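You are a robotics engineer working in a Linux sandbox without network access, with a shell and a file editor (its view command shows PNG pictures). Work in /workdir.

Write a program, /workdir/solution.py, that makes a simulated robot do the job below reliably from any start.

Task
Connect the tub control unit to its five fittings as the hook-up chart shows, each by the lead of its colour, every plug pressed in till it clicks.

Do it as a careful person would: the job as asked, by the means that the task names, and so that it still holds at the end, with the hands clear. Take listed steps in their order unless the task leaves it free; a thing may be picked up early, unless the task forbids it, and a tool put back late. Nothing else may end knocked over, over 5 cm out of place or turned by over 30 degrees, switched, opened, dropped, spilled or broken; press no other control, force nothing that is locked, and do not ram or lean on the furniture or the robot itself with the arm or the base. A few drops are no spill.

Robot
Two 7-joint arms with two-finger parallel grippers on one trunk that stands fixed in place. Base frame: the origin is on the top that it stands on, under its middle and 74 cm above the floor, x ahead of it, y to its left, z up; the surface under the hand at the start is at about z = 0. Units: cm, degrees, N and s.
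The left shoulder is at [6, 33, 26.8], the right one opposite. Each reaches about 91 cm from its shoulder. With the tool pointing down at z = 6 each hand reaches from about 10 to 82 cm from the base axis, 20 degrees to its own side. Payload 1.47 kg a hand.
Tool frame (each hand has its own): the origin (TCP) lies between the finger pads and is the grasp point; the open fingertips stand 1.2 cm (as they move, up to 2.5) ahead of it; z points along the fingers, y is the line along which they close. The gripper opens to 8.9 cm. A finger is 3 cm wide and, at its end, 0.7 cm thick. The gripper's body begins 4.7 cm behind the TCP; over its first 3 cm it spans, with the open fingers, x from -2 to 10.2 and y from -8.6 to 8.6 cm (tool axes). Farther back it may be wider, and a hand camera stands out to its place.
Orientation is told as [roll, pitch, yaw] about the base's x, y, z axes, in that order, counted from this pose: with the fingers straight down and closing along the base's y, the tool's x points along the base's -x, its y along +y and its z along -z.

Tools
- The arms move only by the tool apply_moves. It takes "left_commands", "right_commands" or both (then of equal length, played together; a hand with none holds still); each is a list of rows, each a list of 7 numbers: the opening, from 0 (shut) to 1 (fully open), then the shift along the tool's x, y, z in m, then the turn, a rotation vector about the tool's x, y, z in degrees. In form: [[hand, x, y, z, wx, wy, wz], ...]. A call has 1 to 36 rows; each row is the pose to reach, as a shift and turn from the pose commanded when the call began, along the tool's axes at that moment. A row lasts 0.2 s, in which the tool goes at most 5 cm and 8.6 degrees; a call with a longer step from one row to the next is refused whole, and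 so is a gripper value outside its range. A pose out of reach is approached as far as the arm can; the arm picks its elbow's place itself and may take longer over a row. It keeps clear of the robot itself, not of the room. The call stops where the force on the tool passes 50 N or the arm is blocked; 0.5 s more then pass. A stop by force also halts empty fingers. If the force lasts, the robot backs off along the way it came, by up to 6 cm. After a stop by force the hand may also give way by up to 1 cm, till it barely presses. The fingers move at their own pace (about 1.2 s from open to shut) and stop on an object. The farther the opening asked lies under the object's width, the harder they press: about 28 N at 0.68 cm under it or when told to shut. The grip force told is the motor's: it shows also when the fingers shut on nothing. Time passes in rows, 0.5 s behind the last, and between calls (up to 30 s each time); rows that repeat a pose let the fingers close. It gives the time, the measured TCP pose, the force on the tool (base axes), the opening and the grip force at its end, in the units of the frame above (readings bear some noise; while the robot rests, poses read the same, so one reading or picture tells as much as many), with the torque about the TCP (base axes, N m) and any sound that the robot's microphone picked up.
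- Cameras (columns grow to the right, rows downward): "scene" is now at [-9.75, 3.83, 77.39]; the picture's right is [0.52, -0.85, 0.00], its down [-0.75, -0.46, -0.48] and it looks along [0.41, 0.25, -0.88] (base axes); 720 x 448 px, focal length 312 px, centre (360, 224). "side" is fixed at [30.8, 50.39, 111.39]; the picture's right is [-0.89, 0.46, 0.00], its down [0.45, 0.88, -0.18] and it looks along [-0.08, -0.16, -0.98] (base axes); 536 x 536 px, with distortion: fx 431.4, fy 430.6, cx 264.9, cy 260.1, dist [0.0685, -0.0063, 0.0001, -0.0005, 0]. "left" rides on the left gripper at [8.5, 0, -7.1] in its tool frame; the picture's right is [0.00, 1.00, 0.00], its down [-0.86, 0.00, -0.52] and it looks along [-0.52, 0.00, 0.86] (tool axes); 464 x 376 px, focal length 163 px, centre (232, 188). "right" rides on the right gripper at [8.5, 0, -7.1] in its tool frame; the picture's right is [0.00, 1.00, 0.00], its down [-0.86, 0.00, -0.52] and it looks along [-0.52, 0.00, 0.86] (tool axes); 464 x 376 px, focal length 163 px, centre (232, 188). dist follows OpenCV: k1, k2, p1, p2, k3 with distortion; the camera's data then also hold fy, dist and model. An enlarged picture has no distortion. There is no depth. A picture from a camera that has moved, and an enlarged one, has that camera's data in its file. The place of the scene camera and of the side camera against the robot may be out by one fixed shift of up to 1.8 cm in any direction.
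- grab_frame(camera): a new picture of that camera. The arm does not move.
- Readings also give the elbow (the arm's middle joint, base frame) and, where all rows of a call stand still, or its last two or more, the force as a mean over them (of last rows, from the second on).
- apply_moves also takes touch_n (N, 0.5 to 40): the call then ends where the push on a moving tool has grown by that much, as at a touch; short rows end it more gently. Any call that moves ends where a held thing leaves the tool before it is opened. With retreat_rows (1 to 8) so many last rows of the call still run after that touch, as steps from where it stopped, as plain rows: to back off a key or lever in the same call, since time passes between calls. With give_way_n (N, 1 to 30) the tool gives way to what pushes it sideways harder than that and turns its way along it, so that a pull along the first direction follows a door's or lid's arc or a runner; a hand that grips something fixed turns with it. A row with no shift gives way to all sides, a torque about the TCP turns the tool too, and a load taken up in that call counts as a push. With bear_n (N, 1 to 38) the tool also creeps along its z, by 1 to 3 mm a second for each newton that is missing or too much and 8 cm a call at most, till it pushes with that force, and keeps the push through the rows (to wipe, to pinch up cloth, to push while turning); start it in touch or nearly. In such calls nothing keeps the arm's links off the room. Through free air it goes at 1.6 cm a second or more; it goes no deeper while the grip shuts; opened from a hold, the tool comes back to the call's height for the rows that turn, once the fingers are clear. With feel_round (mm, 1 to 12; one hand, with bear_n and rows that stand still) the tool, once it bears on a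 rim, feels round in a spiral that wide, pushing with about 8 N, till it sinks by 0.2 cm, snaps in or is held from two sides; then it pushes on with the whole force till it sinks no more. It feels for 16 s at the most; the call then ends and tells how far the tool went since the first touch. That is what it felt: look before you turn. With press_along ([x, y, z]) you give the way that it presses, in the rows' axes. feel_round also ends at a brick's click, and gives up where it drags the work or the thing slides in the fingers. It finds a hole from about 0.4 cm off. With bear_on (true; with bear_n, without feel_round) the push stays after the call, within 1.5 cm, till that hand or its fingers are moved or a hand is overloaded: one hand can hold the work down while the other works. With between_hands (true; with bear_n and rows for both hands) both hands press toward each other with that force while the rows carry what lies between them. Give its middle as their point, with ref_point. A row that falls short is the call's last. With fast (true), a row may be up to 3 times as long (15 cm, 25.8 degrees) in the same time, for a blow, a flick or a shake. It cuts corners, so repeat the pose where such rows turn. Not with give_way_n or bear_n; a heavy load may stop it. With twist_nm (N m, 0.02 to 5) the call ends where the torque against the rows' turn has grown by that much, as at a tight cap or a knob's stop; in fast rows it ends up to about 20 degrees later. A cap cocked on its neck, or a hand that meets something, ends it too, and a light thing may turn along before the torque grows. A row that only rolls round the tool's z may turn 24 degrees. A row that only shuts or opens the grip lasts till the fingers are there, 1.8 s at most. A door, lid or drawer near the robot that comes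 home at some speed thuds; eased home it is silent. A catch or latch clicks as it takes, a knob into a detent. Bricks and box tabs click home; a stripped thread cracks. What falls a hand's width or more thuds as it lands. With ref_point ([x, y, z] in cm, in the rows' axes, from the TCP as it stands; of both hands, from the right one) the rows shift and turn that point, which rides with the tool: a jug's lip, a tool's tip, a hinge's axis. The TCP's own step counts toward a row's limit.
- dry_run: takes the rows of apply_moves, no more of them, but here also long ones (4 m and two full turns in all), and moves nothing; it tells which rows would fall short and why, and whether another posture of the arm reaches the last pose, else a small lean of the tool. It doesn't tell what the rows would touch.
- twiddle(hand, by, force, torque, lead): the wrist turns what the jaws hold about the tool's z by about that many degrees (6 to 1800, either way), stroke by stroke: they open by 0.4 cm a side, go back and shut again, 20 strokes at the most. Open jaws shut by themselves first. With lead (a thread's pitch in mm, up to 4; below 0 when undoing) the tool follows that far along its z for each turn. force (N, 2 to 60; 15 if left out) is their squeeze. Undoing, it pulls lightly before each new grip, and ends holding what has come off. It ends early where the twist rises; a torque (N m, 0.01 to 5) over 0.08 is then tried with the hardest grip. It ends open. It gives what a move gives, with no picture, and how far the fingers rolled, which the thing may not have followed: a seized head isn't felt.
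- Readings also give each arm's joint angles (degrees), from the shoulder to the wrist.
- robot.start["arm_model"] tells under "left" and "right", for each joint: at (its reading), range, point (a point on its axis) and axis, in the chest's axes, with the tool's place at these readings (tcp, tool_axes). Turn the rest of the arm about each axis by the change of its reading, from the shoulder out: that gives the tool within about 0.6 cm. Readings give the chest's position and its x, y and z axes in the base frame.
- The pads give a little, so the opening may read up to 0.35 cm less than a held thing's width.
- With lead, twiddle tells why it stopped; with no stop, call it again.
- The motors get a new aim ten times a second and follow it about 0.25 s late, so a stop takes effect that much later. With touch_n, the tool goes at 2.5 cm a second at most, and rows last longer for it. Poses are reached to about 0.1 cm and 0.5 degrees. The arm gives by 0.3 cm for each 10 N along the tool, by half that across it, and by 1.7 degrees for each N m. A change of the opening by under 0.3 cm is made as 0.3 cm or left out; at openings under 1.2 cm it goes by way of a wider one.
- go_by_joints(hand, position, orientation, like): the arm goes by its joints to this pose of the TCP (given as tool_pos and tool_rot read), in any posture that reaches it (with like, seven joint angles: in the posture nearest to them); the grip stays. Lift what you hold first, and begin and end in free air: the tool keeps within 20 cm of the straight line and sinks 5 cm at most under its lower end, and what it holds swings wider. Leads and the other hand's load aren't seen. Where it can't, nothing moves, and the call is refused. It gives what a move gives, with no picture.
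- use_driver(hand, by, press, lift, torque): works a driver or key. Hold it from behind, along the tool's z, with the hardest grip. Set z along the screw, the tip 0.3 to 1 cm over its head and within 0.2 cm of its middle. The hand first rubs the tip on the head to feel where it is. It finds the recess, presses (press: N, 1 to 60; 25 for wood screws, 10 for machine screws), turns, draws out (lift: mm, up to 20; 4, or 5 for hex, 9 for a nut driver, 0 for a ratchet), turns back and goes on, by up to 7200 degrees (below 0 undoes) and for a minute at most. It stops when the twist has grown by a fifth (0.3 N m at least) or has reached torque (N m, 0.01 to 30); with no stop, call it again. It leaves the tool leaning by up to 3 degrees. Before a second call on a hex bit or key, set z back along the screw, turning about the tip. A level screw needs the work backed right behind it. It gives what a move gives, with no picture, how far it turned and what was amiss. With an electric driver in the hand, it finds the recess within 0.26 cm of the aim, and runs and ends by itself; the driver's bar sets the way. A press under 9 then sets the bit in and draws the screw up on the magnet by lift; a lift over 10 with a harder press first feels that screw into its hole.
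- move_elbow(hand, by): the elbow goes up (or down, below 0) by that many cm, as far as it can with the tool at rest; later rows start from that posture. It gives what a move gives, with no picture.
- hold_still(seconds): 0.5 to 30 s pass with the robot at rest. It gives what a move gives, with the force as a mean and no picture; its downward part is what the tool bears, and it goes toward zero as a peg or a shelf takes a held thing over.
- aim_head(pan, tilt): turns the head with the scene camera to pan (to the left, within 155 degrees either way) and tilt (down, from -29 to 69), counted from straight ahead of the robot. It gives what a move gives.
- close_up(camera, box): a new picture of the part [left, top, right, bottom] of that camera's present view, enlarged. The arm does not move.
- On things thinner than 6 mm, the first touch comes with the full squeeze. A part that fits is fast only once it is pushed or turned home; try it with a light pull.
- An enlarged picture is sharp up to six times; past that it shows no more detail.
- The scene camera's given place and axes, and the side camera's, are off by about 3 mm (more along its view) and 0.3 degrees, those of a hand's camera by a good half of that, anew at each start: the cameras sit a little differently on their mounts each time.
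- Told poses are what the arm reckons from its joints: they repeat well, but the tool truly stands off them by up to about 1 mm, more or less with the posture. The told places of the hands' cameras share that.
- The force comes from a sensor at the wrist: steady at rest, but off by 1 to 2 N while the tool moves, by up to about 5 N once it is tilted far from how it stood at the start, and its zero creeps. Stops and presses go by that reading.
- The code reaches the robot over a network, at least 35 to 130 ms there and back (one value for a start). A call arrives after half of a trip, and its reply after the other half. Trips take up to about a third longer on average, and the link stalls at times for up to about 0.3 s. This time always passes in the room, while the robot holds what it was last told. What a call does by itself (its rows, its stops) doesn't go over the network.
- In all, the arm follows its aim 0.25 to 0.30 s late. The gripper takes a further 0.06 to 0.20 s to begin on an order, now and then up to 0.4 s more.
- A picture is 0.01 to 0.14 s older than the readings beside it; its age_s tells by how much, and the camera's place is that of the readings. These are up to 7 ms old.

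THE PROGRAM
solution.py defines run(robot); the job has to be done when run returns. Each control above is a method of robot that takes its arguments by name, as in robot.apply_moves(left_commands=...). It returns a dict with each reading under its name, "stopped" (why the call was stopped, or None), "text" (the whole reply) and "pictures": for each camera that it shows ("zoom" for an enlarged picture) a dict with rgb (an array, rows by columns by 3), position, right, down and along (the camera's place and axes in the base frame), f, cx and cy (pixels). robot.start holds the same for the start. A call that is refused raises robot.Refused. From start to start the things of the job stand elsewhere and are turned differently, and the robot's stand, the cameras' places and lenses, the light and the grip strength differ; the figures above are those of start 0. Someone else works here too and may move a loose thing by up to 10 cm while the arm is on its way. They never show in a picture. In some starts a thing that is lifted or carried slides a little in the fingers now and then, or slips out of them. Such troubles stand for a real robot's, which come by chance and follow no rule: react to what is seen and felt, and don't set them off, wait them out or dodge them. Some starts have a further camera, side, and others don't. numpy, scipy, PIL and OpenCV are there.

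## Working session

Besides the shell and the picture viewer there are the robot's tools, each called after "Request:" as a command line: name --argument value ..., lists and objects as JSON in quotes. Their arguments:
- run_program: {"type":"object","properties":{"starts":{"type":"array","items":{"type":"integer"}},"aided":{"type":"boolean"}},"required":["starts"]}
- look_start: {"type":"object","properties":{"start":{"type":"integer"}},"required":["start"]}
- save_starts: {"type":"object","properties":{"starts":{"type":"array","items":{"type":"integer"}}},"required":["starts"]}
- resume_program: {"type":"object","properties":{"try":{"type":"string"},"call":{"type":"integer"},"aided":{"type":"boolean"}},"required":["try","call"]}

Start 0 reads:
t: 0.0
left_tool_pos: [6.83, 73.05, 34.16]
left_tool_rot: [0.0, 0.0, 0.0]
left_wrist_force: [0.0, 0.0, 0.0]
left_moment: [0.0, 0.0, 0.0]
left_gripper_width: 8.88
left_gripper_force: 0.0
left_joint angles: [-86.8, -15.1, -1.7, 114.0, -0.5, 81.1, 91.6]
left_elbow: [5.7, 30.42, 56.51]
right_tool_pos: [38.97, 3.66, 32.27]
right_tool_rot: [0.0, 0.0, 0.0]
right_wrist_force: [0.0, 0.0, 0.0]
right_moment: [0.0, 0.0, 0.0]
right_gripper_width: 8.88
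right_gripper_force: 0.0
right_joint angles: [43.7, 2.7, 4.4, 98.2, -0.2, 79.1, -131.9]
right_elbow: [10.5, -28.12, 55.8]
chest position: [0.0, -0.01, 26.8]
chest axes: [[1.0, 0.0, 0.0], [0.0, 1.0, 0.0], [0.0, 0.0, 1.0]]
head pan, tilt: [31.5, 61.6]
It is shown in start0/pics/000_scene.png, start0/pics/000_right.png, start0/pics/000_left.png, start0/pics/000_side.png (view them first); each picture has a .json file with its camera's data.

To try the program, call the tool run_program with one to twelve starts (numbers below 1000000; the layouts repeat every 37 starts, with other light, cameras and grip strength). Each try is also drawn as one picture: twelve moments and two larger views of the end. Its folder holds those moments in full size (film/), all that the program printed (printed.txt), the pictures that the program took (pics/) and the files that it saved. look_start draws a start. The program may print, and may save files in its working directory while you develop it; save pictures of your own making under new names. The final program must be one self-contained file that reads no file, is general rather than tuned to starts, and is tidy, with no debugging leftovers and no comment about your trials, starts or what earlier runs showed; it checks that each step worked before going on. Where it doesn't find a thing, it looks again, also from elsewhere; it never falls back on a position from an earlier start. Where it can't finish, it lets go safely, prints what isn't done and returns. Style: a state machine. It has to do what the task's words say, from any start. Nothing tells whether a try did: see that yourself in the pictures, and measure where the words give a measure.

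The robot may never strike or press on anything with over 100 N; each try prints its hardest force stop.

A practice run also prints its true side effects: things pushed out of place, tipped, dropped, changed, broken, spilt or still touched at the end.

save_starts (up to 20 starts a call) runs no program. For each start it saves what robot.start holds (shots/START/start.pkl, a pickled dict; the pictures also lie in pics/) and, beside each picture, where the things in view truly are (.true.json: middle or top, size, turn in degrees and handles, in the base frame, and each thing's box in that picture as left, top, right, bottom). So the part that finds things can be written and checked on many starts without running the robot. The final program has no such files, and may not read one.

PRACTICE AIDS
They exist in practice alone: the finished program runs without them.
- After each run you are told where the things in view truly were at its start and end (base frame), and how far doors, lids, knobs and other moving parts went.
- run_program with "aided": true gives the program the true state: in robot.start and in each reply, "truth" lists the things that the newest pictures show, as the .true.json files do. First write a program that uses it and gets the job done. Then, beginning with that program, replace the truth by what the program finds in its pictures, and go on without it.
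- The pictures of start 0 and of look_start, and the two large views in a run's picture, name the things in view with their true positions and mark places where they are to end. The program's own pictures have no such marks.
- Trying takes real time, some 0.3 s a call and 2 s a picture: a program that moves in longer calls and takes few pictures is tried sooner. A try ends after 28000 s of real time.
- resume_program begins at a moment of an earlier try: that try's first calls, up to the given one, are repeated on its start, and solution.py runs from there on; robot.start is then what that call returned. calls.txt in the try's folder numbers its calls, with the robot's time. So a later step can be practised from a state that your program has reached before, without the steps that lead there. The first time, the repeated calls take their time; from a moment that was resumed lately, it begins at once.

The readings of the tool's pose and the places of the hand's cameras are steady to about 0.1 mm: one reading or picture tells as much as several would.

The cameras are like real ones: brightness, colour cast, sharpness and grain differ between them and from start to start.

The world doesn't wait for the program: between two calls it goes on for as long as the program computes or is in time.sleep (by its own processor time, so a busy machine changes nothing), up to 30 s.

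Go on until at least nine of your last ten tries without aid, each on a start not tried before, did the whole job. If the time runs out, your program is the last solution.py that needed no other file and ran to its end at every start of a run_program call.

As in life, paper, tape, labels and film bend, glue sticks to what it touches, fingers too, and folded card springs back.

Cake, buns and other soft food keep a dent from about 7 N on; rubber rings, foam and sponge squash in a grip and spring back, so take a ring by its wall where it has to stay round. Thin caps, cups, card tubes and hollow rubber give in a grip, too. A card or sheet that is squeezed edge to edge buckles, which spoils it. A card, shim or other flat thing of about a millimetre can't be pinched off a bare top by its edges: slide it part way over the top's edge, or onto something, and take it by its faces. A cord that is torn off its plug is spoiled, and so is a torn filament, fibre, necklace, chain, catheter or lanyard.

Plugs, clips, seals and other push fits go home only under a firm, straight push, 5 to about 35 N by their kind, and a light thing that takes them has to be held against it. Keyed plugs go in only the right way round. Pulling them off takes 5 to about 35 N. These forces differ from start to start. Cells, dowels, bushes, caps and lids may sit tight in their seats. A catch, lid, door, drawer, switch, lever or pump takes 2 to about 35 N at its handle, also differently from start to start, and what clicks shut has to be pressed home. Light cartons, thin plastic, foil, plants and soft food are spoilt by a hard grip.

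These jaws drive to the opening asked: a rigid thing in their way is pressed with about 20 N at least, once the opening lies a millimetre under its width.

```bash
cd /workdir; ls -laR . | head -100; nproc; free -g; python3 -c "import sys; print(sys.version)"; pip list 2>/dev/null | head -50
```

```text
.:
total 16
drwxr-xr-x  4 agent agent 4096 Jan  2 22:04 .
drwxr-xr-x 22 root  root  4096 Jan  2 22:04 ..
drwxr-xr-x  2 agent agent 4096 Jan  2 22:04 pics
drwxr-xr-x  3 agent agent 4096 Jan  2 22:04 start0

./pics:
total 8
drwxr-xr-x 2 agent agent 4096 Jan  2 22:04 .
drwxr-xr-x 4 agent agent 4096 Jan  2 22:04 ..

./start0:
total 12
drwxr-xr-x 3 agent agent 4096 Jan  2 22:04 .
drwxr-xr-x 4 agent agent 4096 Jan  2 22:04 ..
drwxr-xr-x 2 agent agent 4096 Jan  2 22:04 pics

./start0/pics:
total 1580
drwxr-xr-x 2 agent agent   4096 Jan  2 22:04 .
drwxr-xr-x 3 agent agent   4096 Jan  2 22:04 ..
-rw-r--r-- 1 agent agent    192 Jan  1  1970 000_left.json
-rw-r--r-- 1 agent agent 289383 Jan  1  1970 000_left.png
-rw-r--r-- 1 agent agent    193 Jan  1  1970 000_right.json
-rw-r--r-- 1 agent agent 310988 Jan  1  1970 000_right.png
-rw-r--r-- 1 agent agent    192 Jan  1  1970 000_scene.json
-rw-r--r-- 1 agent agent 505856 Jan  1  1970 000_scene.png
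-rw-r--r-- 1 agent agent    274 Jan  1  1970 000_side.json
-rw-r--r-- 1 agent agent 481722 Jan  1  1970 000_side.png
2
               total        used        free      shared  buff/cache   available
Mem:               3           0           3           0           0           3
Swap:              0           0           0
3.13.15 (main, Aug  5 2026, 12:25:43) [GCC 15.3.0]
```

View /workdir/start0/pics/000_scene.png

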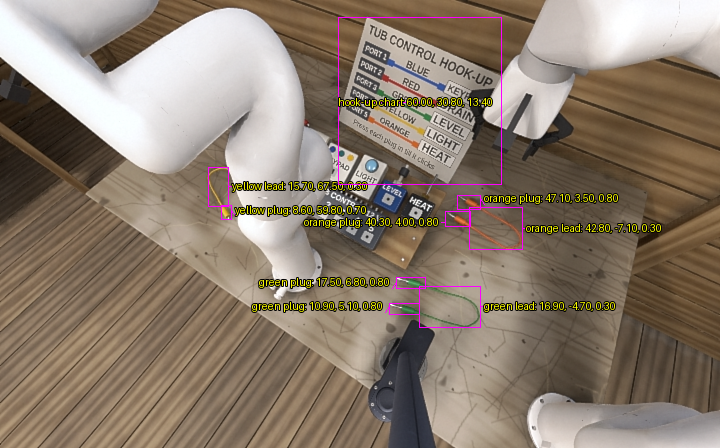

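View /workdir/start0/pics/000_right.png

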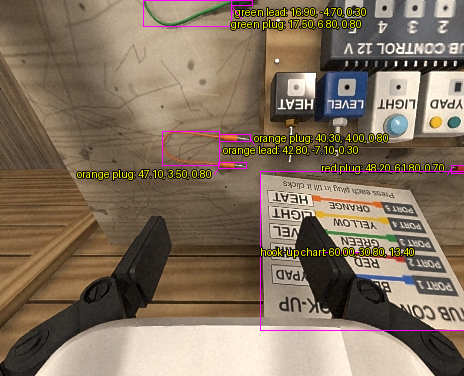

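View /workdir/start0/pics/000_left.png

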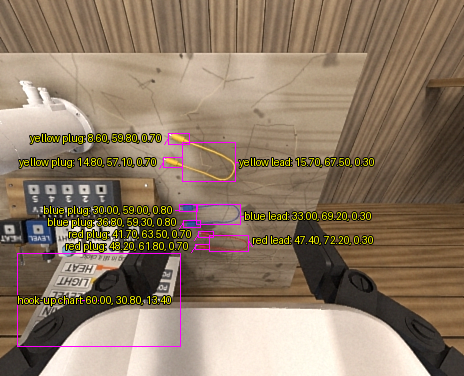

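View /workdir/start0/pics/000_side.png

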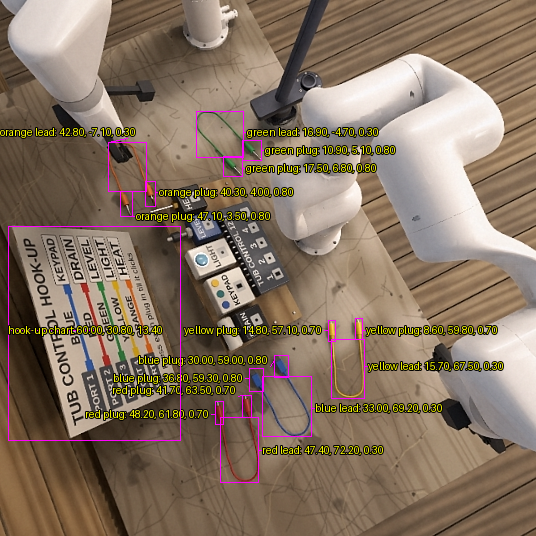

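Request:
save_starts --starts '[0,1,2,3,4,5,6,7,8,9,10,11,12,13,14,15,16,17,18,19]'

```text
shots/0: start.pkl, pics/000_scene.true.json, pics/000_right.true.json, pics/000_left.true.json, pics/000_side.true.json
shots/1: start.pkl, pics/000_scene.true.json, pics/000_right.true.json, pics/000_left.true.json, pics/000_side.true.json
shots/2: start.pkl, pics/000_scene.true.json, pics/000_right.true.json, pics/000_left.true.json, pics/000_side.true.json
shots/3: start.pkl, pics/000_scene.true.json, pics/000_right.true.json, pics/000_left.true.json, pics/000_side.true.json
shots/4: start.pkl, pics/000_scene.true.json, pics/000_right.true.json, pics/000_left.true.json, pics/000_side.true.json
shots/5: start.pkl, pics/000_scene.true.json, pics/000_right.true.json, pics/000_left.true.json, pics/000_side.true.json
shots/6: start.pkl, pics/000_scene.true.json, pics/000_right.true.json, pics/000_left.true.json, pics/000_side.true.json
shots/7: start.pkl, pics/000_scene.true.json, pics/000_right.true.json, pics/000_left.true.json, pics/000_side.true.json
shots/8: start.pkl, pics/000_scene.true.json, pics/000_right.true.json, pics/000_left.true.json, pics/000_side.true.json
shots/9: start.pkl, pics/000_scene.true.json, pics/000_right.true.json, pics/000_left.true.json, pics/000_side.true.json
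shots/10: start.pkl, pics/000_scene.true.json, pics/000_right.true.json, pics/000_left.true.json, pics/000_side.true.json
shots/11: start.pkl, pics/000_scene.true.json, pics/000_right.true.json, pics/000_left.true.json, pics/000_side.true.json
shots/12: start.pkl, pics/000_scene.true.json, pics/000_right.true.json, pics/000_left.true.json, pics/000_side.true.json
shots/13: start.pkl, pics/000_scene.true.json, pics/000_right.true.json, pics/000_left.true.json, pics/000_side.true.json
shots/14: start.pkl, pics/000_scene.true.json, pics/000_right.true.json, pics/000_left.true.json, pics/000_side.true.json
shots/15: start.pkl, pics/000_scene.true.json, pics/000_right.true.json, pics/000_left.true.json, pics/000_side.true.json
shots/16: start.pkl, pics/000_scene.true.json, pics/000_right.true.json, pics/000_left.true.json, pics/000_side.true.json
shots/17: start.pkl, pics/000_scene.true.json, pics/000_right.true.json, pics/000_left.true.json, pics/000_side.true.json
shots/18: start.pkl, pics/000_scene.true.json, pics/000_right.true.json, pics/000_left.true.json, pics/000_side.true.json
shots/19: start.pkl, pics/000_scene.true.json, pics/000_right.true.json, pics/000_left.true.json, pics/000_side.true.json
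```

```bash
cd /workdir; cat start0/pics/*.json; python3 -c "
import numpy, scipy, PIL, cv2
print(numpy.__version__, scipy.__version__, PIL.__version__, cv2.__version__)"; python3 -m pip list 2>/dev/null; ls /usr/share/fonts -R 2>/dev/null | head; which gcc g++; python3 -c "import matplotlib"
```

```text
{"position": [-1.59, 72.95, 41.12], "right": [-0.0004, 1.0, -0.0014], "down": [0.8561, 0.001, 0.5169], "along": [0.5169, -0.001, -0.8561], "f": 163.2, "cx": 232.0, "cy": 188.0, "age_s": 0.046}{"position": [30.36, 3.68, 39.29], "right": [-0.0005, 1.0, -0.0015], "down": [0.8563, 0.0012, 0.5165], "along": [0.5165, -0.0011, -0.8563], "f": 163.2, "cx": 232.0, "cy": 188.0, "age_s": 0.046}{"position": [-9.75, 3.83, 77.39], "right": [0.5227, -0.8525, 0.0], "down": [-0.75, -0.4599, -0.4754], "along": [0.4052, 0.2485, -0.8798], "f": 312.5, "cx": 360.0, "cy": 224.0, "age_s": 0.035}{"position": [30.8, 50.39, 111.39], "right": [-0.8903, 0.4553, 0.0], "down": [0.4477, 0.8754, -0.1826], "along": [-0.0831, -0.1626, -0.9832], "f": 431.4, "cx": 264.9, "cy": 260.1, "fy": 430.6, "dist": [0.0685, -0.0063, 0.0001, -0.0005, 0], "model": "radial", "age_s": 0.048}2.3.5 1.16.1 12.3.0 4.12.0which: no gcc in (/usr/local/sbin:/usr/local/bin:/usr/sbin:/usr/bin:/sbin:/bin)
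which: no g++ in (/usr/local/sbin:/usr/local/bin:/usr/sbin:/usr/bin:/sbin:/bin)
Traceback (most recent call last):
  File "<string>", line 1, in <module>
    import matplotlib
ModuleNotFoundError: No module named 'matplotlib'
```

Request:
save_starts --starts '[20,21,22,23,24,25,26,27,28,29,30,31,32,33,34,35,36]'

```text
shots/20: start.pkl, pics/000_scene.true.json, pics/000_right.true.json, pics/000_left.true.json, pics/000_side.true.json
shots/21: start.pkl, pics/000_scene.true.json, pics/000_right.true.json, pics/000_left.true.json, pics/000_side.true.json
shots/22: start.pkl, pics/000_scene.true.json, pics/000_right.true.json, pics/000_left.true.json, pics/000_side.true.json
shots/23: start.pkl, pics/000_scene.true.json, pics/000_right.true.json, pics/000_left.true.json, pics/000_side.true.json
shots/24: start.pkl, pics/000_scene.true.json, pics/000_right.true.json, pics/000_left.true.json, pics/000_side.true.json
shots/25: start.pkl, pics/000_scene.true.json, pics/000_right.true.json, pics/000_left.true.json, pics/000_side.true.json
shots/26: start.pkl, pics/000_scene.true.json, pics/000_right.true.json, pics/000_left.true.json, pics/000_side.true.json
shots/27: start.pkl, pics/000_scene.true.json, pics/000_right.true.json, pics/000_left.true.json, pics/000_side.true.json
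shots/28: start.pkl, pics/000_scene.true.json, pics/000_right.true.json, pics/000_left.true.json, pics/000_side.true.json
shots/29: start.pkl, pics/000_scene.true.json, pics/000_right.true.json, pics/000_left.true.json, pics/000_side.true.json
shots/30: start.pkl, pics/000_scene.true.json, pics/000_right.true.json, pics/000_left.true.json, pics/000_side.true.json
shots/31: start.pkl, pics/000_scene.true.json, pics/000_right.true.json, pics/000_left.true.json, pics/000_side.true.json
shots/32: start.pkl, pics/000_scene.true.json, pics/000_right.true.json, pics/000_left.true.json, pics/000_side.true.json
shots/33: start.pkl, pics/000_scene.true.json, pics/000_right.true.json, pics/000_left.true.json, pics/000_side.true.json
shots/34: start.pkl, pics/000_scene.true.json, pics/000_right.true.json, pics/000_left.true.json, pics/000_side.true.json
shots/35: start.pkl, pics/000_scene.true.json, pics/000_right.true.json, pics/000_left.true.json, pics/000_side.true.json
shots/36: start.pkl, pics/000_scene.true.json, pics/000_right.true.json, pics/000_left.true.json, pics/000_side.true.json
```

```bash
cd /workdir; ls shots/0 shots/0/pics; cat shots/0/pics/000_side.true.json; echo; python3 -c "
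import pickle
d=pickle.load(open('shots/0/start.pkl','rb'))
for k,v in d.items():
    if k=='pictures':
        for c,p in v.items(): print(c,{a:(b.shape if hasattr(b,'shape') and a=='rgb' else b) for a,b in p.items()})
    else: print(k,repr(v))
"
```

```text
shots/0:
pics
start.pkl

shots/0/pics:
000_left.json
000_left.png
000_left.true.json
000_right.json
000_right.png
000_right.true.json
000_scene.json
000_scene.png
000_scene.true.json
000_side.json
000_side.png
000_side.true.json
{"time_s": 0.0, "things": [{"name": "red lead", "centre": [47.4, 72.2, 0.3], "corners": [[46.7, 78.3, 0.2], [42.3, 65.8, 0.7], [48.8, 64.1, 0.7], [50.7, 77.0, 0.2]], "top_z": 0.7, "box": [220, 417, 258, 482]}, {"name": "red plug", "centre": [41.7, 63.5, 0.7], "size": [1.5, 1.5, 5.2], "yaw": 166.0, "tilt": 90, "foot_top_z": [0.0, 1.5], "box": [242, 395, 251, 417]}, {"name": "red plug", "centre": [48.2, 61.8, 0.7], "size": [1.5, 1.5, 5.2], "yaw": 166.0, "tilt": 90, "foot_top_z": [0.0, 1.5], "box": [215, 401, 223, 424]}, {"name": "blue lead", "centre": [33.0, 69.2, 0.3], "corners": [[35.4, 74.1, 0.2], [30.1, 73.9, 0.2], [29.9, 61.6, 0.8], [36.7, 61.8, 0.8]], "top_z": 0.8, "box": [262, 376, 311, 436]}, {"name": "blue plug", "centre": [30.0, 59.0, 0.8], "size": [1.7, 1.5, 5.5], "yaw": -178.0, "tilt": 90, "foot_top_z": [0.0, 1.5], "box": [274, 355, 288, 377]}, {"name": "blue plug", "centre": [36.8, 59.3, 0.8], "size": [1.7, 1.5, 5.5], "yaw": -178.0, "tilt": 90, "foot_top_z": [0.0, 1.5], "box": [249, 368, 263, 391]}, {"name": "yellow lead", "centre": [15.7, 67.5, 0.3], "corners": [[15.9, 73.5, 0.2], [9.5, 62.0, 0.7], [15.7, 59.2, 0.7], [20.2, 71.4, 0.2]], "top_z": 0.7, "box": [331, 339, 364, 398]}, {"name": "yellow plug", "centre": [8.6, 59.8, 0.7], "size": [1.5, 1.5, 5.2], "yaw": 156.0, "tilt":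 90, "foot_top_z": [0.0, 1.5], "box": [355, 318, 362, 339]}, {"name": "yellow plug", "centre": [14.8, 57.1, 0.7], "size": [1.5, 1.5, 5.2], "yaw": 156.0, "tilt": 90, "foot_top_z": [0.0, 1.5], "box": [328, 320, 335, 341]}, {"name": "green lead", "centre": [16.9, -4.7, 0.3], "corners": [[18.3, 3.5, 0.7], [11.7, 1.8, 0.7], [16.7, -10.6, 0.2], [20.6, -9.2, 0.2]], "top_z": 0.7, "box": [196, 111, 243, 157]}, {"name": "green plug", "centre": [10.9, 5.1, 0.8], "size": [1.5, 1.5, 7.2], "yaw": 14.0, "tilt": 90, "foot_top_z": [0.0, 1.5], "box": [242, 140, 261, 160]}, {"name": "green plug", "centre": [17.5, 6.8, 0.8], "size": [1.5, 1.5, 7.2], "yaw": 14.0, "tilt": 90, "foot_top_z": [0.0, 1.5], "box": [223, 156, 242, 176]}, {"name": "orange lead", "centre": [42.8, -7.1, 0.3], "corners": [[40.0, 0.6, 0.7], [39.5, -11.4, 0.2], [44.3, -12.6, 0.2], [46.8, 0.1, 0.7]], "top_z": 0.7, "box": [108, 142, 146, 191]}, {"name": "orange plug", "centre": [40.3, 4.0, 0.8], "size": [1.5, 1.5, 7.2], "yaw": -4.0, "tilt": 90, "foot_top_z": [0.0, 1.5], "box": [145, 181, 155, 206]}, {"name": "orange plug", "centre": [47.1, 3.5, 0.8], "size": [1.5, 1.5, 7.2], "yaw": -4.0, "tilt": 90, "foot_top_z": [0.0, 1.5], "box": [120, 191, 132, 216]}, {"name": "hook-up chart", "centre": [60.0, 30.8, 13.4], "size": [42.0, 18.0, 26.8], "yaw": -97.0, "tilt": 0, "foot_top_z": [0.0, 26.8], "box": [8, 226, 180, 440]}]}
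stopped None
text 't: 0.0\nleft_tool_pos: [6.83, 73.05, 34.16]\nleft_tool_rot: [0.0, 0.0, 0.0]\nleft_wrist_force: [0.0, 0.0, 0.0]\nleft_moment: [0.0, 0.0, 0.0]\nleft_gripper_width: 8.88\nleft_gripper_force: 0.0\nleft_joint angles: [-86.8, -15.1, -1.7, 114.0, -0.5, 81.1, 91.6]\nleft_elbow: [5.7, 30.42, 56.51]\nright_tool_pos: [38.97, 3.66, 32.27]\nright_tool_rot: [0.0, 0.0, 0.0]\nright_wrist_force: [0.0, 0.0, 0.0]\nright_moment: [0.0, 0.0, 0.0]\nright_gripper_width: 8.88\nright_gripper_force: 0.0\nright_joint angles: [43.7, 2.7, 4.4, 98.2, -0.2, 79.1, -131.9]\nright_elbow: [10.5, -28.12, 55.8]\nchest position: [0.0, -0.01, 26.8]\nchest axes: [[1.0, 0.0, 0.0], [0.0, 1.0, 0.0], [0.0, 0.0, 1.0]]\nhead pan, tilt: [31.5, 61.6]'
t 0.0
left_tool_pos [6.83, 73.05, 34.16]
left_tool_rot [0.0, 0.0, 0.0]
left_wrist_force [0.0, 0.0, 0.0]
left_moment [0.0, 0.0, 0.0]
left_gripper_width 8.88
left_gripper_force 0.0
left_joint angles [-86.8, -15.1, -1.7, 114.0, -0.5, 81.1, 91.6]
left_elbow [5.7, 30.42, 56.51]
right_tool_pos [38.97, 3.66, 32.27]
right_tool_rot [0.0, 0.0, 0.0]
right_wrist_force [0.0, 0.0, 0.0]
right_moment [0.0, 0.0, 0.0]
right_gripper_width 8.88
right_gripper_force 0.0
right_joint angles [43.7, 2.7, 4.4, 98.2, -0.2, 79.1, -131.9]
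right_elbow [10.5, -28.12, 55.8]
chest position [0.0, -0.01, 26.8]
chest axes [[1.0, 0.0, 0.0], [0.0, 1.0, 0.0], [0.0, 0.0, 1.0]]
head pan, tilt [31.5, 61.6]
scene {'position': array([-9.75,  3.83, 77.39]), 'right': array([ 0.5227, -0.8525,  0.    ]), 'down': array([-0.75  , -0.4599, -0.4754]), 'along': array([ 0.4052,  0.2485, -0.8798]), 'f': 312.5, 'cx': 360.0, 'cy': 224.0, 'age_s': 0.035, 'rgb': (448, 720, 3)}
right {'position': array([30.36,  3.68, 39.29]), 'right': array([-5.0e-04,  1.0e+00, -1.5e-03]), 'down': array([0.8563, 0.0012, 0.5165]), 'along': array([ 0.5165, -0.0011, -0.8563]), 'f': 163.2, 'cx': 232.0, 'cy': 188.0, 'age_s': 0.046, 'rgb': (376, 464, 3)}
left {'position': array([-1.59, 72.95, 41.12]), 'right': array([-4.0e-04,  1.0e+00, -1.4e-03]), 'down': array([0.8561, 0.001 , 0.5169]), 'along': array([ 0.5169, -0.001 , -0.8561]), 'f': 163.2, 'cx': 232.0, 'cy': 188.0, 'age_s': 0.046, 'rgb': (376, 464, 3)}
side {'position': array([ 30.8 ,  50.39, 111.39]), 'right': array([-0.8903,  0.4553,  0.    ]), 'down': array([ 0.4477,  0.8754, -0.1826]), 'along': array([-0.0831, -0.1626, -0.9832]), 'f': 431.4, 'cx': 264.9, 'cy': 260.1, 'fy': 430.6, 'dist': array([ 0.0685, -0.0063,  0.0001, -0.0005,  0.    ]), 'model': 'radial', 'age_s': 0.048, 'rgb': (536, 536, 3)}
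arm_model {'left': {'at': [-86.83, -15.14, -1.71, 114.0, -0.46, 81.14, 91.6], 'range': [[-175.0, 175.0], [-116.0, 118.0], [-175.0, 175.0], [-3.0, 181.0], [-175.0, 175.0], [-95.0, 178.0], [-175.0, 175.0]], 'point': [[6.0, 33.0, 0.0], [6.0, 33.0, 0.0], [5.58, 25.36, 28.29], [5.7, 30.42, 29.66], [6.61, 65.45, 32.04], [6.61, 65.45, 32.04], [6.82, 73.04, 22.34]], 'axis': [[0.0, 0.0, -1.0], [-0.9985, 0.0552, 0.0], [0.0144, 0.2608, -0.9653], [-0.9996, 0.0264, -0.0078], [-0.0273, -0.9877, 0.1541], [-0.9996, 0.0277, 0.0001], [0.0001, 0.0001, 1.0]], 'slides': [False, False, False, False, False, False, False], 'tcp': [6.82, 73.04, 7.36], 'tool_axes': [[-1.0, -0.0003, 0.0001], [-0.0003, 1.0, -0.0001], [-0.0001, -0.0001, -1.0]]}, 'right': {'at': [43.75, 2.68, 4.41, 98.23, -0.2, 79.11, -131.85], 'range': [[-175.0, 175.0], [-116.0, 118.0], [-175.0, 175.0], [-3.0, 181.0], [-175.0, 175.0], [-95.0, 178.0], [-175.0, 175.0]], 'point': [[6.0, -33.0, 0.0], [6.0, -33.0, 0.0], [6.99, -32.05, 29.27], [10.49, -28.15, 29.03], [33.91, -2.01, 30.16], [33.91, -2.01, 30.16], [38.97, 3.66, 20.46]], 'axis': [[0.0, 0.0, 1.0], [-0.6915, 0.7224, 0.0], [0.0337, 0.0323, 0.9989], [-0.7449, 0.6672, 0.0036], [0.6547, 0.7319, -0.189], [-0.7453, 0.6667, 0.0001], [-0.0002, 0.0, -1.0]], 'slides': [False, False, False, False, False, False, False], 'tcp': [38.97, 3.66, 5.48], 'tool_axes': [[-1.0, -0.0007, 0.0002], [-0.0007, 1.0, 0.0], [-0.0002, 0.0, -1.0]]}}
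```

```bash
cd /workdir; mkdir -p dev; cat > dev/mont.py <<'E'
import pickle,sys,numpy as np,cv2
from PIL import Image
def load(s): return pickle.load(open(f'/workdir/shots/{s}/start.pkl','rb'))
if __name__=='__main__':
    cam=sys.argv[1]; starts=list(map(int,sys.argv[3:])); cols=int(sys.argv[2])
    ims=[]
    for s in starts:
        im=load(s)['pictures'][cam]['rgb'].copy()
        cv2.putText(im,str(s),(5,25),0,0.9,(255,0,255),2); ims.append(im)
    h=max(i.shape[0] for i in ims); w=max(i.shape[1] for i in ims)
    rows=(len(ims)+cols-1)//cols
    M=np.zeros((rows*h,cols*w,3),np.uint8)
    for k,i in enumerate(ims): M[k//cols*h:k//cols*h+i.shape[0],k%cols*w:k%cols*w+i.shape[1]]=i
    Image.fromarray(M).save('/workdir/dev/m.png')
E
python3 - <<'E'
import sys; sys.path.insert(0,'/workdir/dev')
from mont import *
import json,glob
for s in range(37):
    d=load(s)
    ch=None; th={}
    for f in glob.glob(f'/workdir/shots/{s}/pics/*.true.json'):
        for t in json.load(open(f))['things']:
            th[(t['name'],tuple(t.get('centre',[])))]=t
    ch=[t for k,t in th.items() if 'chart' in k[0]]
    print(s,d['left_tool_pos'],d['right_tool_pos'],d['left_tool_rot'],d['right_tool_rot'],d['head pan, tilt'],d['chest position'],{c:(p['rgb'].shape[:2],p['f'],'dist' in p) for c,p in d['pictures'].items()}, np.round(d['pictures']['scene']['position'],1), [(c['centre'],c['yaw'],c['size']) for c in ch])
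E
python3 dev/mont.py side 3 0 1 2 3 4 5 6 7 8
```

```text
0 [6.83, 73.05, 34.16] [38.97, 3.66, 32.27] [0.0, 0.0, 0.0] [0.0, 0.0, 0.0] [31.5, 61.6] [0.0, -0.01, 26.8] {'scene': ((448, 720), 312.5, False), 'right': ((376, 464), 163.2, False), 'left': ((376, 464), 163.2, False), 'side': ((536, 536), 431.4, True)} [-9.8  3.8 77.4] [([60.0, 30.8, 13.4], -97.0, [42.0, 18.0, 26.8])]
1 [39.62, 50.39, 32.01] [46.26, 0.77, 33.11] [0.0, 0.0, 0.1] [0.0, 0.0, 0.0] [40.6, 64.2] [-0.0, 0.02, 26.81] {'scene': ((448, 720), 323.0, False), 'right': ((376, 464), 163.2, False), 'left': ((376, 464), 163.2, False), 'side': ((536, 536), 653.4, True)} [-10.7   4.5  77.1] [([56.9, 17.0, 13.4], -101.0, [42.0, 18.0, 26.8])]
2 [6.84, 73.05, 33.27] [38.59, 6.55, 34.55] [0.0, 0.0, 0.0] [0.0, 0.0, 0.0] [25.2, 61.5] [0.01, 0.01, 26.8] {'scene': ((448, 720), 358.3, False), 'right': ((376, 464), 163.2, False), 'left': ((376, 464), 163.2, False), 'side': ((536, 536), 425.9, True)} [-9.4  3.1 77.4] [([57.8, 30.8, 13.4], -103.0, [42.0, 18.0, 26.8])]
3 [30.15, 44.09, 38.94] [31.62, 5.15, 38.4] [0.0, 0.0, 0.0] [0.0, 0.0, 0.0] [24.8, 58.3] [-0.01, -0.0, 26.8] {'scene': ((448, 720), 291.3, False), 'right': ((376, 464), 163.2, False), 'left': ((376, 464), 163.2, False), 'side': ((536, 536), 415.1, True)} [-8.9  3.3 77.8] []
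4 [35.73, 44.2, 32.61] [39.04, 2.86, 38.65] [-0.1, 0.0, 0.0] [0.0, 0.0, 0.1] [28.9, 61.2] [0.0, -0.01, 26.81] {'scene': ((448, 720), 350.9, False), 'right': ((376, 464), 163.2, False), 'left': ((376, 464), 163.2, False), 'side': ((536, 536), 672.9, True)} [-9.5  3.6 77.4] [([55.2, 27.0, 13.4], -95.0, [42.0, 18.0, 26.8])]
5 [38.88, 51.81, 28.58] [39.03, 3.16, 30.6] [0.0, 0.0, 0.0] [0.0, 0.0, 0.0] [30.5, 59.5] [0.02, -0.01, 26.79] {'scene': ((448, 720), 365.4, False), 'right': ((376, 464), 163.2, False), 'left': ((376, 464), 163.2, False), 'side': ((536, 536), 529.5, True)} [-9.4  3.9 77.7] [([53.9, 32.8, 13.4], -91.0, [42.0, 18.0, 26.8])]
6 [6.86, 73.05, 38.83] [46.27, 1.93, 30.09] [0.1, 0.0, -0.1] [0.0, 0.0, 0.0] [38.0, 61.3] [0.0, -0.0, 26.8] {'scene': ((448, 720), 285.6, False), 'right': ((376, 464), 163.2, False), 'left': ((376, 464), 163.2, False), 'side': ((536, 536), 423.2, True)} [-10.2   4.5  77.4] [([60.2, 28.8, 13.4], -108.0, [42.0, 18.0, 26.8])]
7 [31.44, 46.84, 38.65] [46.29, 0.46, 35.16] [0.0, 0.1, 0.2] [0.0, 0.0, 0.0] [44.9, 58.0] [0.0, 0.01, 26.81] {'scene': ((448, 720), 286.0, False), 'right': ((376, 464), 163.2, False), 'left': ((376, 464), 163.2, False), 'side': ((536, 536), 730.5, True)} [-10.4   5.5  77.9] [([57.2, 29.8, 13.4], -81.0, [42.0, 18.0, 26.8])]
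8 [6.82, 73.03, 33.95] [38.98, 4.12, 35.18] [0.0, 0.0, 0.0] [0.0, -0.1, -0.1] [36.1, 63.8] [0.01, 0.01, 26.79] {'scene': ((448, 720), 275.9, False), 'right': ((376, 464), 163.2, False), 'left': ((376, 464), 163.2, False), 'side': ((536, 536), 450.4, True)} [-10.3   4.1  77.1] [([65.7, 16.7, 13.4], -92.0, [42.0, 18.0, 26.8])]
9 [36.62, 52.56, 38.07] [31.7, 4.63, 37.5] [0.0, 0.0, 0.0] [0.0, 0.0, 0.0] [29.8, 63.1] [-0.0, 0.01, 26.78] {'scene': ((448, 720), 372.7, False), 'right': ((376, 464), 163.2, False), 'left': ((376, 464), 163.2, False), 'side': ((536, 536), 442.5, True)} [-9.8  3.5 77.2] [([55.9, 19.5, 13.4], -92.0, [42.0, 18.0, 26.8])]
10 [6.84, 73.02, 30.42] [39.14, 1.46, 38.2] [0.0, 0.0, 0.0] [0.0, 0.0, 0.0] [45.0, 60.8] [-0.01, 0.01, 26.8] {'scene': ((448, 720), 284.2, False), 'right': ((376, 464), 163.2, False), 'left': ((376, 464), 163.2, False), 'side': ((536, 536), 465.3, True)} [-10.7   5.3  77.5] []
11 [6.81, 73.06, 31.45] [38.78, 5.45, 35.46] [0.1, -0.1, 0.1] [0.0, 0.0, 0.0] [27.8, 63.6] [-0.0, -0.01, 26.81] {'scene': ((448, 720), 372.1, False), 'right': ((376, 464), 163.2, False), 'left': ((376, 464), 163.2, False), 'side': ((536, 536), 448.7, True)} [-9.8  3.3 77.1] [([62.3, 21.8, 13.4], -99.0, [42.0, 18.0, 26.8])]
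12 [6.81, 73.02, 37.85] [38.69, 6.11, 29.79] [0.0, 0.0, 0.0] [0.0, 0.0, 0.0] [27.2, 64.0] [-0.0, 0.01, 26.81] {'scene': ((448, 720), 303.6, False), 'right': ((376, 464), 163.2, False), 'left': ((376, 464), 163.2, False), 'side': ((536, 536), 648.6, True)} [-9.8  3.2 77.1] [([57.2, 18.5, 13.4], -78.0, [42.0, 18.0, 26.8])]
13 [35.62, 53.25, 33.46] [38.63, 6.47, 31.12] [0.0, 0.0, 0.0] [0.0, 0.0, 0.0] [44.2, 56.2] [-0.01, 0.0, 26.81] {'scene': ((448, 720), 268.4, False), 'right': ((376, 464), 163.2, False), 'left': ((376, 464), 163.2, False), 'side': ((536, 536), 489.5, True)} [-10.2   5.6  78.1] [([54.6, 30.8, 13.4], -84.0, [42.0, 18.0, 26.8])]
14 [6.79, 73.02, 28.83] [38.7, 5.74, 29.9] [0.0, 0.0, 0.0] [0.0, 0.0, 0.1] [31.0, 62.7] [0.0, 0.01, 26.79] {'scene': ((448, 720), 358.2, False), 'right': ((376, 464), 163.2, False), 'left': ((376, 464), 163.2, False), 'side': ((536, 536), 724.1, True)} [-9.8  3.7 77.2] [([59.7, 29.1, 13.4], -71.0, [42.0, 18.0, 26.8])]
15 [30.48, 43.84, 38.9] [31.73, 4.39, 38.08] [0.0, 0.0, 0.0] [0.1, 0.0, 0.0] [31.7, 62.5] [-0.01, 0.0, 26.8] {'scene': ((448, 720), 369.1, False), 'right': ((376, 464), 163.2, False), 'left': ((376, 464), 163.2, False), 'side': ((536, 536), 462.2, True)} [-9.9  3.8 77.3] [([57.4, 32.0, 13.4], -107.0, [42.0, 18.0, 26.8])]
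16 [37.01, 52.2, 38.94] [46.27, 1.88, 29.86] [0.0, 0.0, 0.0] [-0.1, 0.0, -0.1] [20.5, 60.3] [0.02, 0.0, 26.8] {'scene': ((448, 720), 296.9, False), 'right': ((376, 464), 163.2, False), 'left': ((376, 464), 163.2, False), 'side': ((536, 536), 468.5, True)} [-9.   2.6 77.6] [([59.3, 22.1, 13.4], -81.0, [42.0, 18.0, 26.8])]
17 [6.84, 73.04, 33.89] [45.58, 7.88, 28.07] [0.0, 0.0, 0.0] [0.0, 0.0, 0.0] [35.7, 62.0] [-0.01, 0.01, 26.8] {'scene': ((448, 720), 285.6, False), 'right': ((376, 464), 163.2, False), 'left': ((376, 464), 163.2, False), 'side': ((536, 536), 425.4, True)} [-10.1   4.2  77.3] [([63.7, 35.8, 13.4], -88.0, [42.0, 18.0, 26.8])]
18 [40.7, 49.5, 33.92] [46.18, 2.99, 30.16] [0.0, 0.1, 0.0] [0.0, 0.0, 0.1] [27.7, 61.6] [-0.01, 0.02, 26.82] {'scene': ((448, 720), 314.2, False), 'right': ((376, 464), 163.2, False), 'left': ((376, 464), 163.2, False), 'side': ((536, 536), 418.7, True)} [-9.5  3.4 77.4] [([62.8, 25.5, 13.4], -96.0, [42.0, 18.0, 26.8])]
19 [34.09, 41.37, 35.51] [38.98, 3.35, 35.68] [0.1, 0.0, 0.0] [0.0, 0.0, 0.1] [33.6, 60.4] [-0.01, -0.02, 26.8] {'scene': ((448, 720), 320.5, False), 'right': ((376, 464), 163.2, False), 'left': ((376, 464), 163.2, False), 'side': ((536, 536), 551.8, True)} [-9.8  4.2 77.5] [([60.0, 29.1, 13.4], -82.0, [42.0, 18.0, 26.8])]
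20 [6.87, 73.03, 36.58] [46.27, 1.57, 30.41] [0.0, 0.0, 0.0] [0.0, 0.0, 0.0] [30.0, 63.7] [-0.0, -0.01, 26.8] {'scene': ((448, 720), 359.4, False), 'right': ((376, 464), 163.2, False), 'left': ((376, 464), 163.2, False), 'side': ((536, 536), 427.5, True)} [-9.9  3.5 77.1] [([57.4, 31.7, 13.4], -75.0, [42.0, 18.0, 26.8])]
21 [6.84, 73.06, 34.96] [31.57, 5.59, 37.79] [0.1, 0.0, 0.0] [0.0, 0.0, 0.0] [43.2, 55.8] [-0.01, -0.01, 26.79] {'scene': ((448, 720), 285.4, False), 'right': ((376, 464), 163.2, False), 'left': ((376, 464), 163.2, False), 'side': ((536, 536), 413.7, True)} [-10.1   5.6  78.2] [([58.2, 22.7, 13.4], -81.0, [42.0, 18.0, 26.8])]
22 [6.86, 73.04, 29.07] [38.68, 6.28, 35.26] [0.0, 0.0, 0.0] [0.0, 0.0, 0.0] [37.0, 59.1] [0.01, -0.01, 26.79] {'scene': ((448, 720), 331.7, False), 'right': ((376, 464), 163.2, False), 'left': ((376, 464), 163.2, False), 'side': ((536, 536), 445.9, True)} [-9.9  4.6 77.7] [([62.5, 20.0, 13.4], -95.0, [42.0, 18.0, 26.8])]
23 [6.93, 73.04, 37.32] [46.22, 2.09, 31.71] [0.0, 0.0, -0.1] [0.0, 0.0, 0.0] [23.2, 59.9] [-0.01, -0.0, 26.79] {'scene': ((448, 720), 311.1, False), 'right': ((376, 464), 163.2, False), 'left': ((376, 464), 163.2, False), 'side': ((536, 536), 393.3, True)} [-9.   3.  77.6] []
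24 [35.78, 43.69, 36.26] [46.18, 3.11, 31.25] [0.1, 0.0, 0.0] [0.0, 0.0, 0.0] [20.9, 59.7] [-0.0, 0.01, 26.79] {'scene': ((448, 720), 267.7, False), 'right': ((376, 464), 163.2, False), 'left': ((376, 464), 163.2, False), 'side': ((536, 536), 573.5, True)} [-8.9  2.7 77.6] [([64.3, 20.9, 13.4], -84.0, [42.0, 18.0, 26.8])]
25 [39.22, 50.66, 31.03] [31.63, 5.23, 37.75] [0.1, 0.1, -0.1] [0.0, 0.0, 0.0] [22.9, 60.2] [-0.0, 0.01, 26.8] {'scene': ((448, 720), 272.7, False), 'right': ((376, 464), 163.2, False), 'left': ((376, 464), 163.2, False), 'side': ((536, 536), 635.8, True)} [-9.   2.9 77.6] [([59.6, 19.6, 13.4], -100.0, [42.0, 18.0, 26.8])]
26 [6.84, 73.07, 33.22] [38.94, 4.18, 33.92] [0.1, 0.0, -0.1] [0.0, 0.0, 0.0] [24.0, 63.2] [-0.01, 0.02, 26.81] {'scene': ((448, 720), 285.8, False), 'right': ((376, 464), 163.2, False), 'left': ((376, 464), 163.2, False), 'side': ((536, 536), 401.0, True)} [-9.5  2.9 77.2] [([63.1, 21.3, 13.4], -96.0, [42.0, 18.0, 26.8])]
27 [6.85, 73.02, 37.75] [38.93, 4.63, 29.12] [0.0, 0.0, 0.0] [0.1, 0.0, -0.1] [35.4, 63.0] [-0.01, -0.03, 26.81] {'scene': ((448, 720), 287.4, False), 'right': ((376, 464), 163.2, False), 'left': ((376, 464), 163.2, False), 'side': ((536, 536), 448.2, True)} [-10.2   4.1  77.2] []
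28 [6.82, 73.02, 33.48] [31.71, 4.49, 38.72] [-0.1, 0.1, -0.1] [0.0, 0.0, 0.2] [45.4, 63.4] [-0.0, -0.01, 26.8] {'scene': ((448, 720), 293.3, False), 'right': ((376, 464), 163.2, False), 'left': ((376, 464), 163.2, False), 'side': ((536, 536), 423.2, True)} [-11.    5.   77.2] []
29 [6.89, 73.03, 38.3] [46.19, 3.14, 31.33] [0.0, 0.0, -0.1] [0.0, 0.0, 0.0] [31.5, 61.5] [-0.02, -0.0, 26.81] {'scene': ((448, 720), 358.5, False), 'right': ((376, 464), 163.2, False), 'left': ((376, 464), 163.2, False), 'side': ((536, 536), 403.3, True)} [-9.7  3.8 77.4] [([57.4, 18.7, 13.4], -77.0, [42.0, 18.0, 26.8])]
30 [32.67, 42.23, 37.85] [38.73, 5.76, 29.83] [0.0, 0.0, 0.0] [0.0, 0.0, 0.0] [21.1, 60.1] [-0.01, -0.01, 26.81] {'scene': ((448, 720), 302.6, False), 'right': ((376, 464), 163.2, False), 'left': ((376, 464), 163.2, False), 'side': ((536, 536), 479.9, True)} [-9.   2.7 77.6] [([58.8, 20.2, 13.4], -84.0, [42.0, 18.0, 26.8])]
31 [37.8, 41.3, 37.72] [38.84, 5.32, 29.98] [0.1, 0.0, -0.1] [0.0, 0.0, -0.1] [29.8, 62.1] [0.0, -0.01, 26.79] {'scene': ((448, 720), 267.1, False), 'right': ((376, 464), 163.2, False), 'left': ((376, 464), 163.2, False), 'side': ((536, 536), 730.5, True)} [-9.7  3.6 77.3] [([59.7, 24.9, 13.4], -84.0, [42.0, 18.0, 26.8])]
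32 [6.74, 73.06, 36.03] [45.57, 7.85, 28.2] [-0.1, 0.0, 0.1] [0.0, 0.0, 0.1] [23.1, 59.1] [-0.01, 0.01, 26.81] {'scene': ((448, 720), 304.6, False), 'right': ((376, 464), 163.2, False), 'left': ((376, 464), 163.2, False), 'side': ((536, 536), 730.5, True)} [-8.9  3.  77.7] [([63.1, 42.3, 13.4], -94.0, [42.0, 18.0, 26.8])]
33 [36.04, 52.96, 32.5] [39.0, 3.46, 31.1] [-0.1, 0.0, 0.0] [0.0, 0.0, 0.0] [27.3, 60.4] [0.0, 0.0, 26.81] {'scene': ((448, 720), 276.5, False), 'right': ((376, 464), 163.2, False), 'left': ((376, 464), 163.2, False), 'side': ((536, 536), 418.8, True)} [-9.3  3.4 77.5] [([59.0, 22.6, 13.4], -87.0, [42.0, 18.0, 26.8])]
34 [6.84, 73.02, 28.77] [31.73, 4.03, 37.24] [0.0, 0.0, 0.0] [0.0, 0.0, 0.0] [27.4, 62.0] [0.01, -0.0, 26.8] {'scene': ((448, 720), 326.7, False), 'right': ((376, 464), 163.2, False), 'left': ((376, 464), 163.2, False), 'side': ((536, 536), 516.2, True)} [-9.5  3.4 77.3] [([59.1, 16.7, 13.4], -109.0, [42.0, 18.0, 26.8])]
35 [35.37, 40.04, 33.64] [39.1, 1.36, 37.89] [0.0, 0.0, 0.0] [0.1, 0.0, 0.1] [25.7, 63.3] [0.0, -0.0, 26.79] {'scene': ((448, 720), 280.3, False), 'right': ((376, 464), 163.2, False), 'left': ((376, 464), 163.2, False), 'side': ((536, 536), 511.7, True)} [-9.6  3.1 77.2] [([53.4, 32.8, 13.4], -92.0, [42.0, 18.0, 26.8])]
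36 [6.85, 73.03, 29.19] [38.72, 5.7, 28.55] [0.0, 0.0, -0.1] [0.0, 0.0, 0.1] [27.2, 62.1] [0.0, -0.0, 26.81] {'scene': ((448, 720), 314.9, False), 'right': ((376, 464), 163.2, False), 'left': ((376, 464), 163.2, False), 'side': ((536, 536), 461.3, True)} [-9.5  3.3 77.3] [([63.3, 22.1, 13.4], -96.0, [42.0, 18.0, 26.8])]
```

View /workdir/dev/m.png

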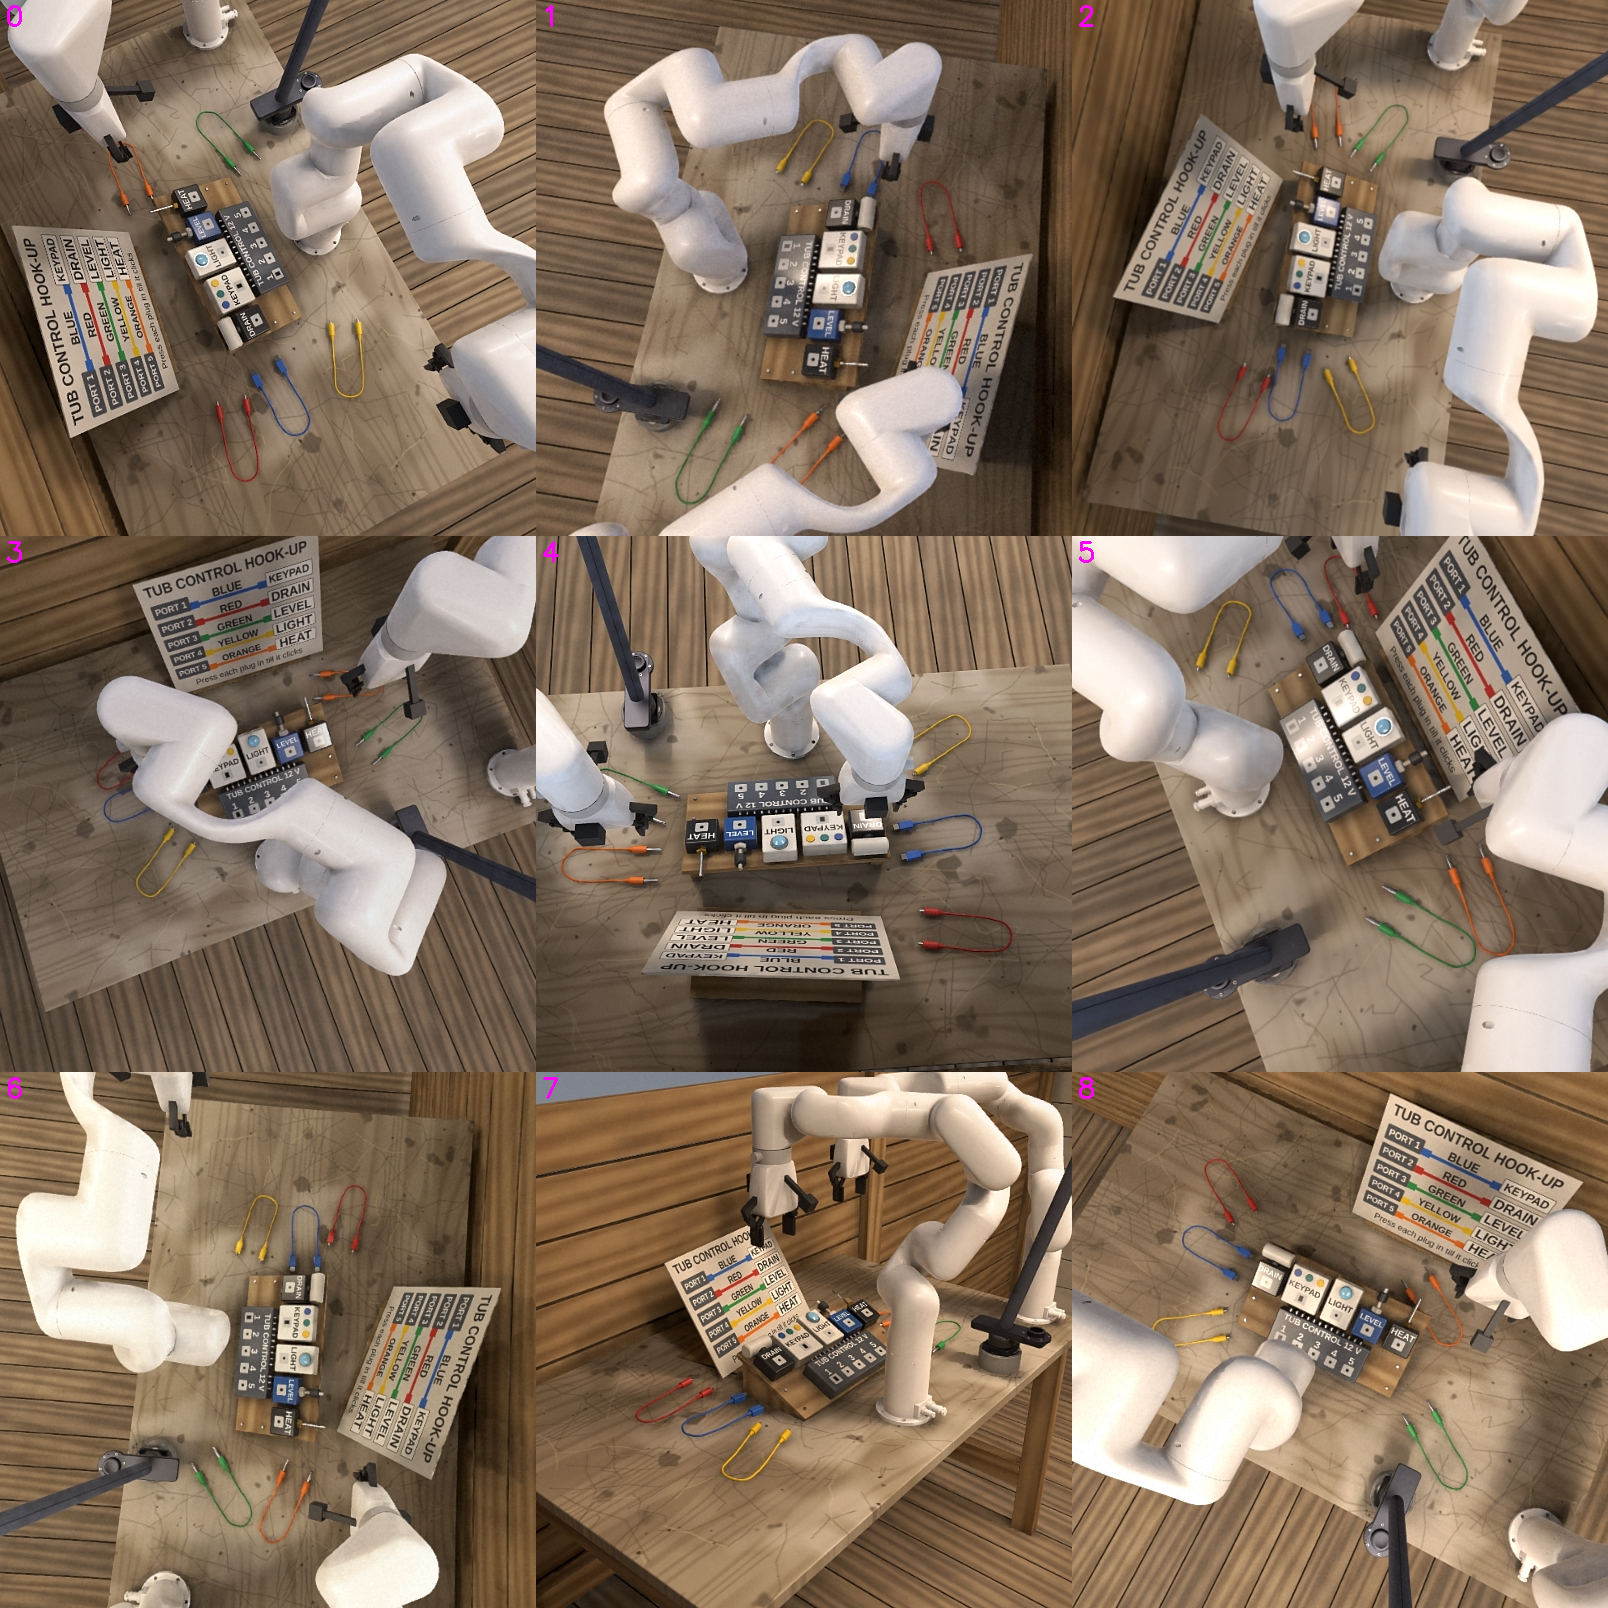

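```bash
cd /workdir; python3 dev/mont.py side 4 9 10 11 12 13 14 15 16 17 18 19 20; cp dev/m.png dev/m1.png;  python3 dev/mont.py side 4 21 22 23 24 25 26 27 28 29 30 31 32 33 34 35 36; cp dev/m.png dev/m2.png
```

```text
(no output)
```

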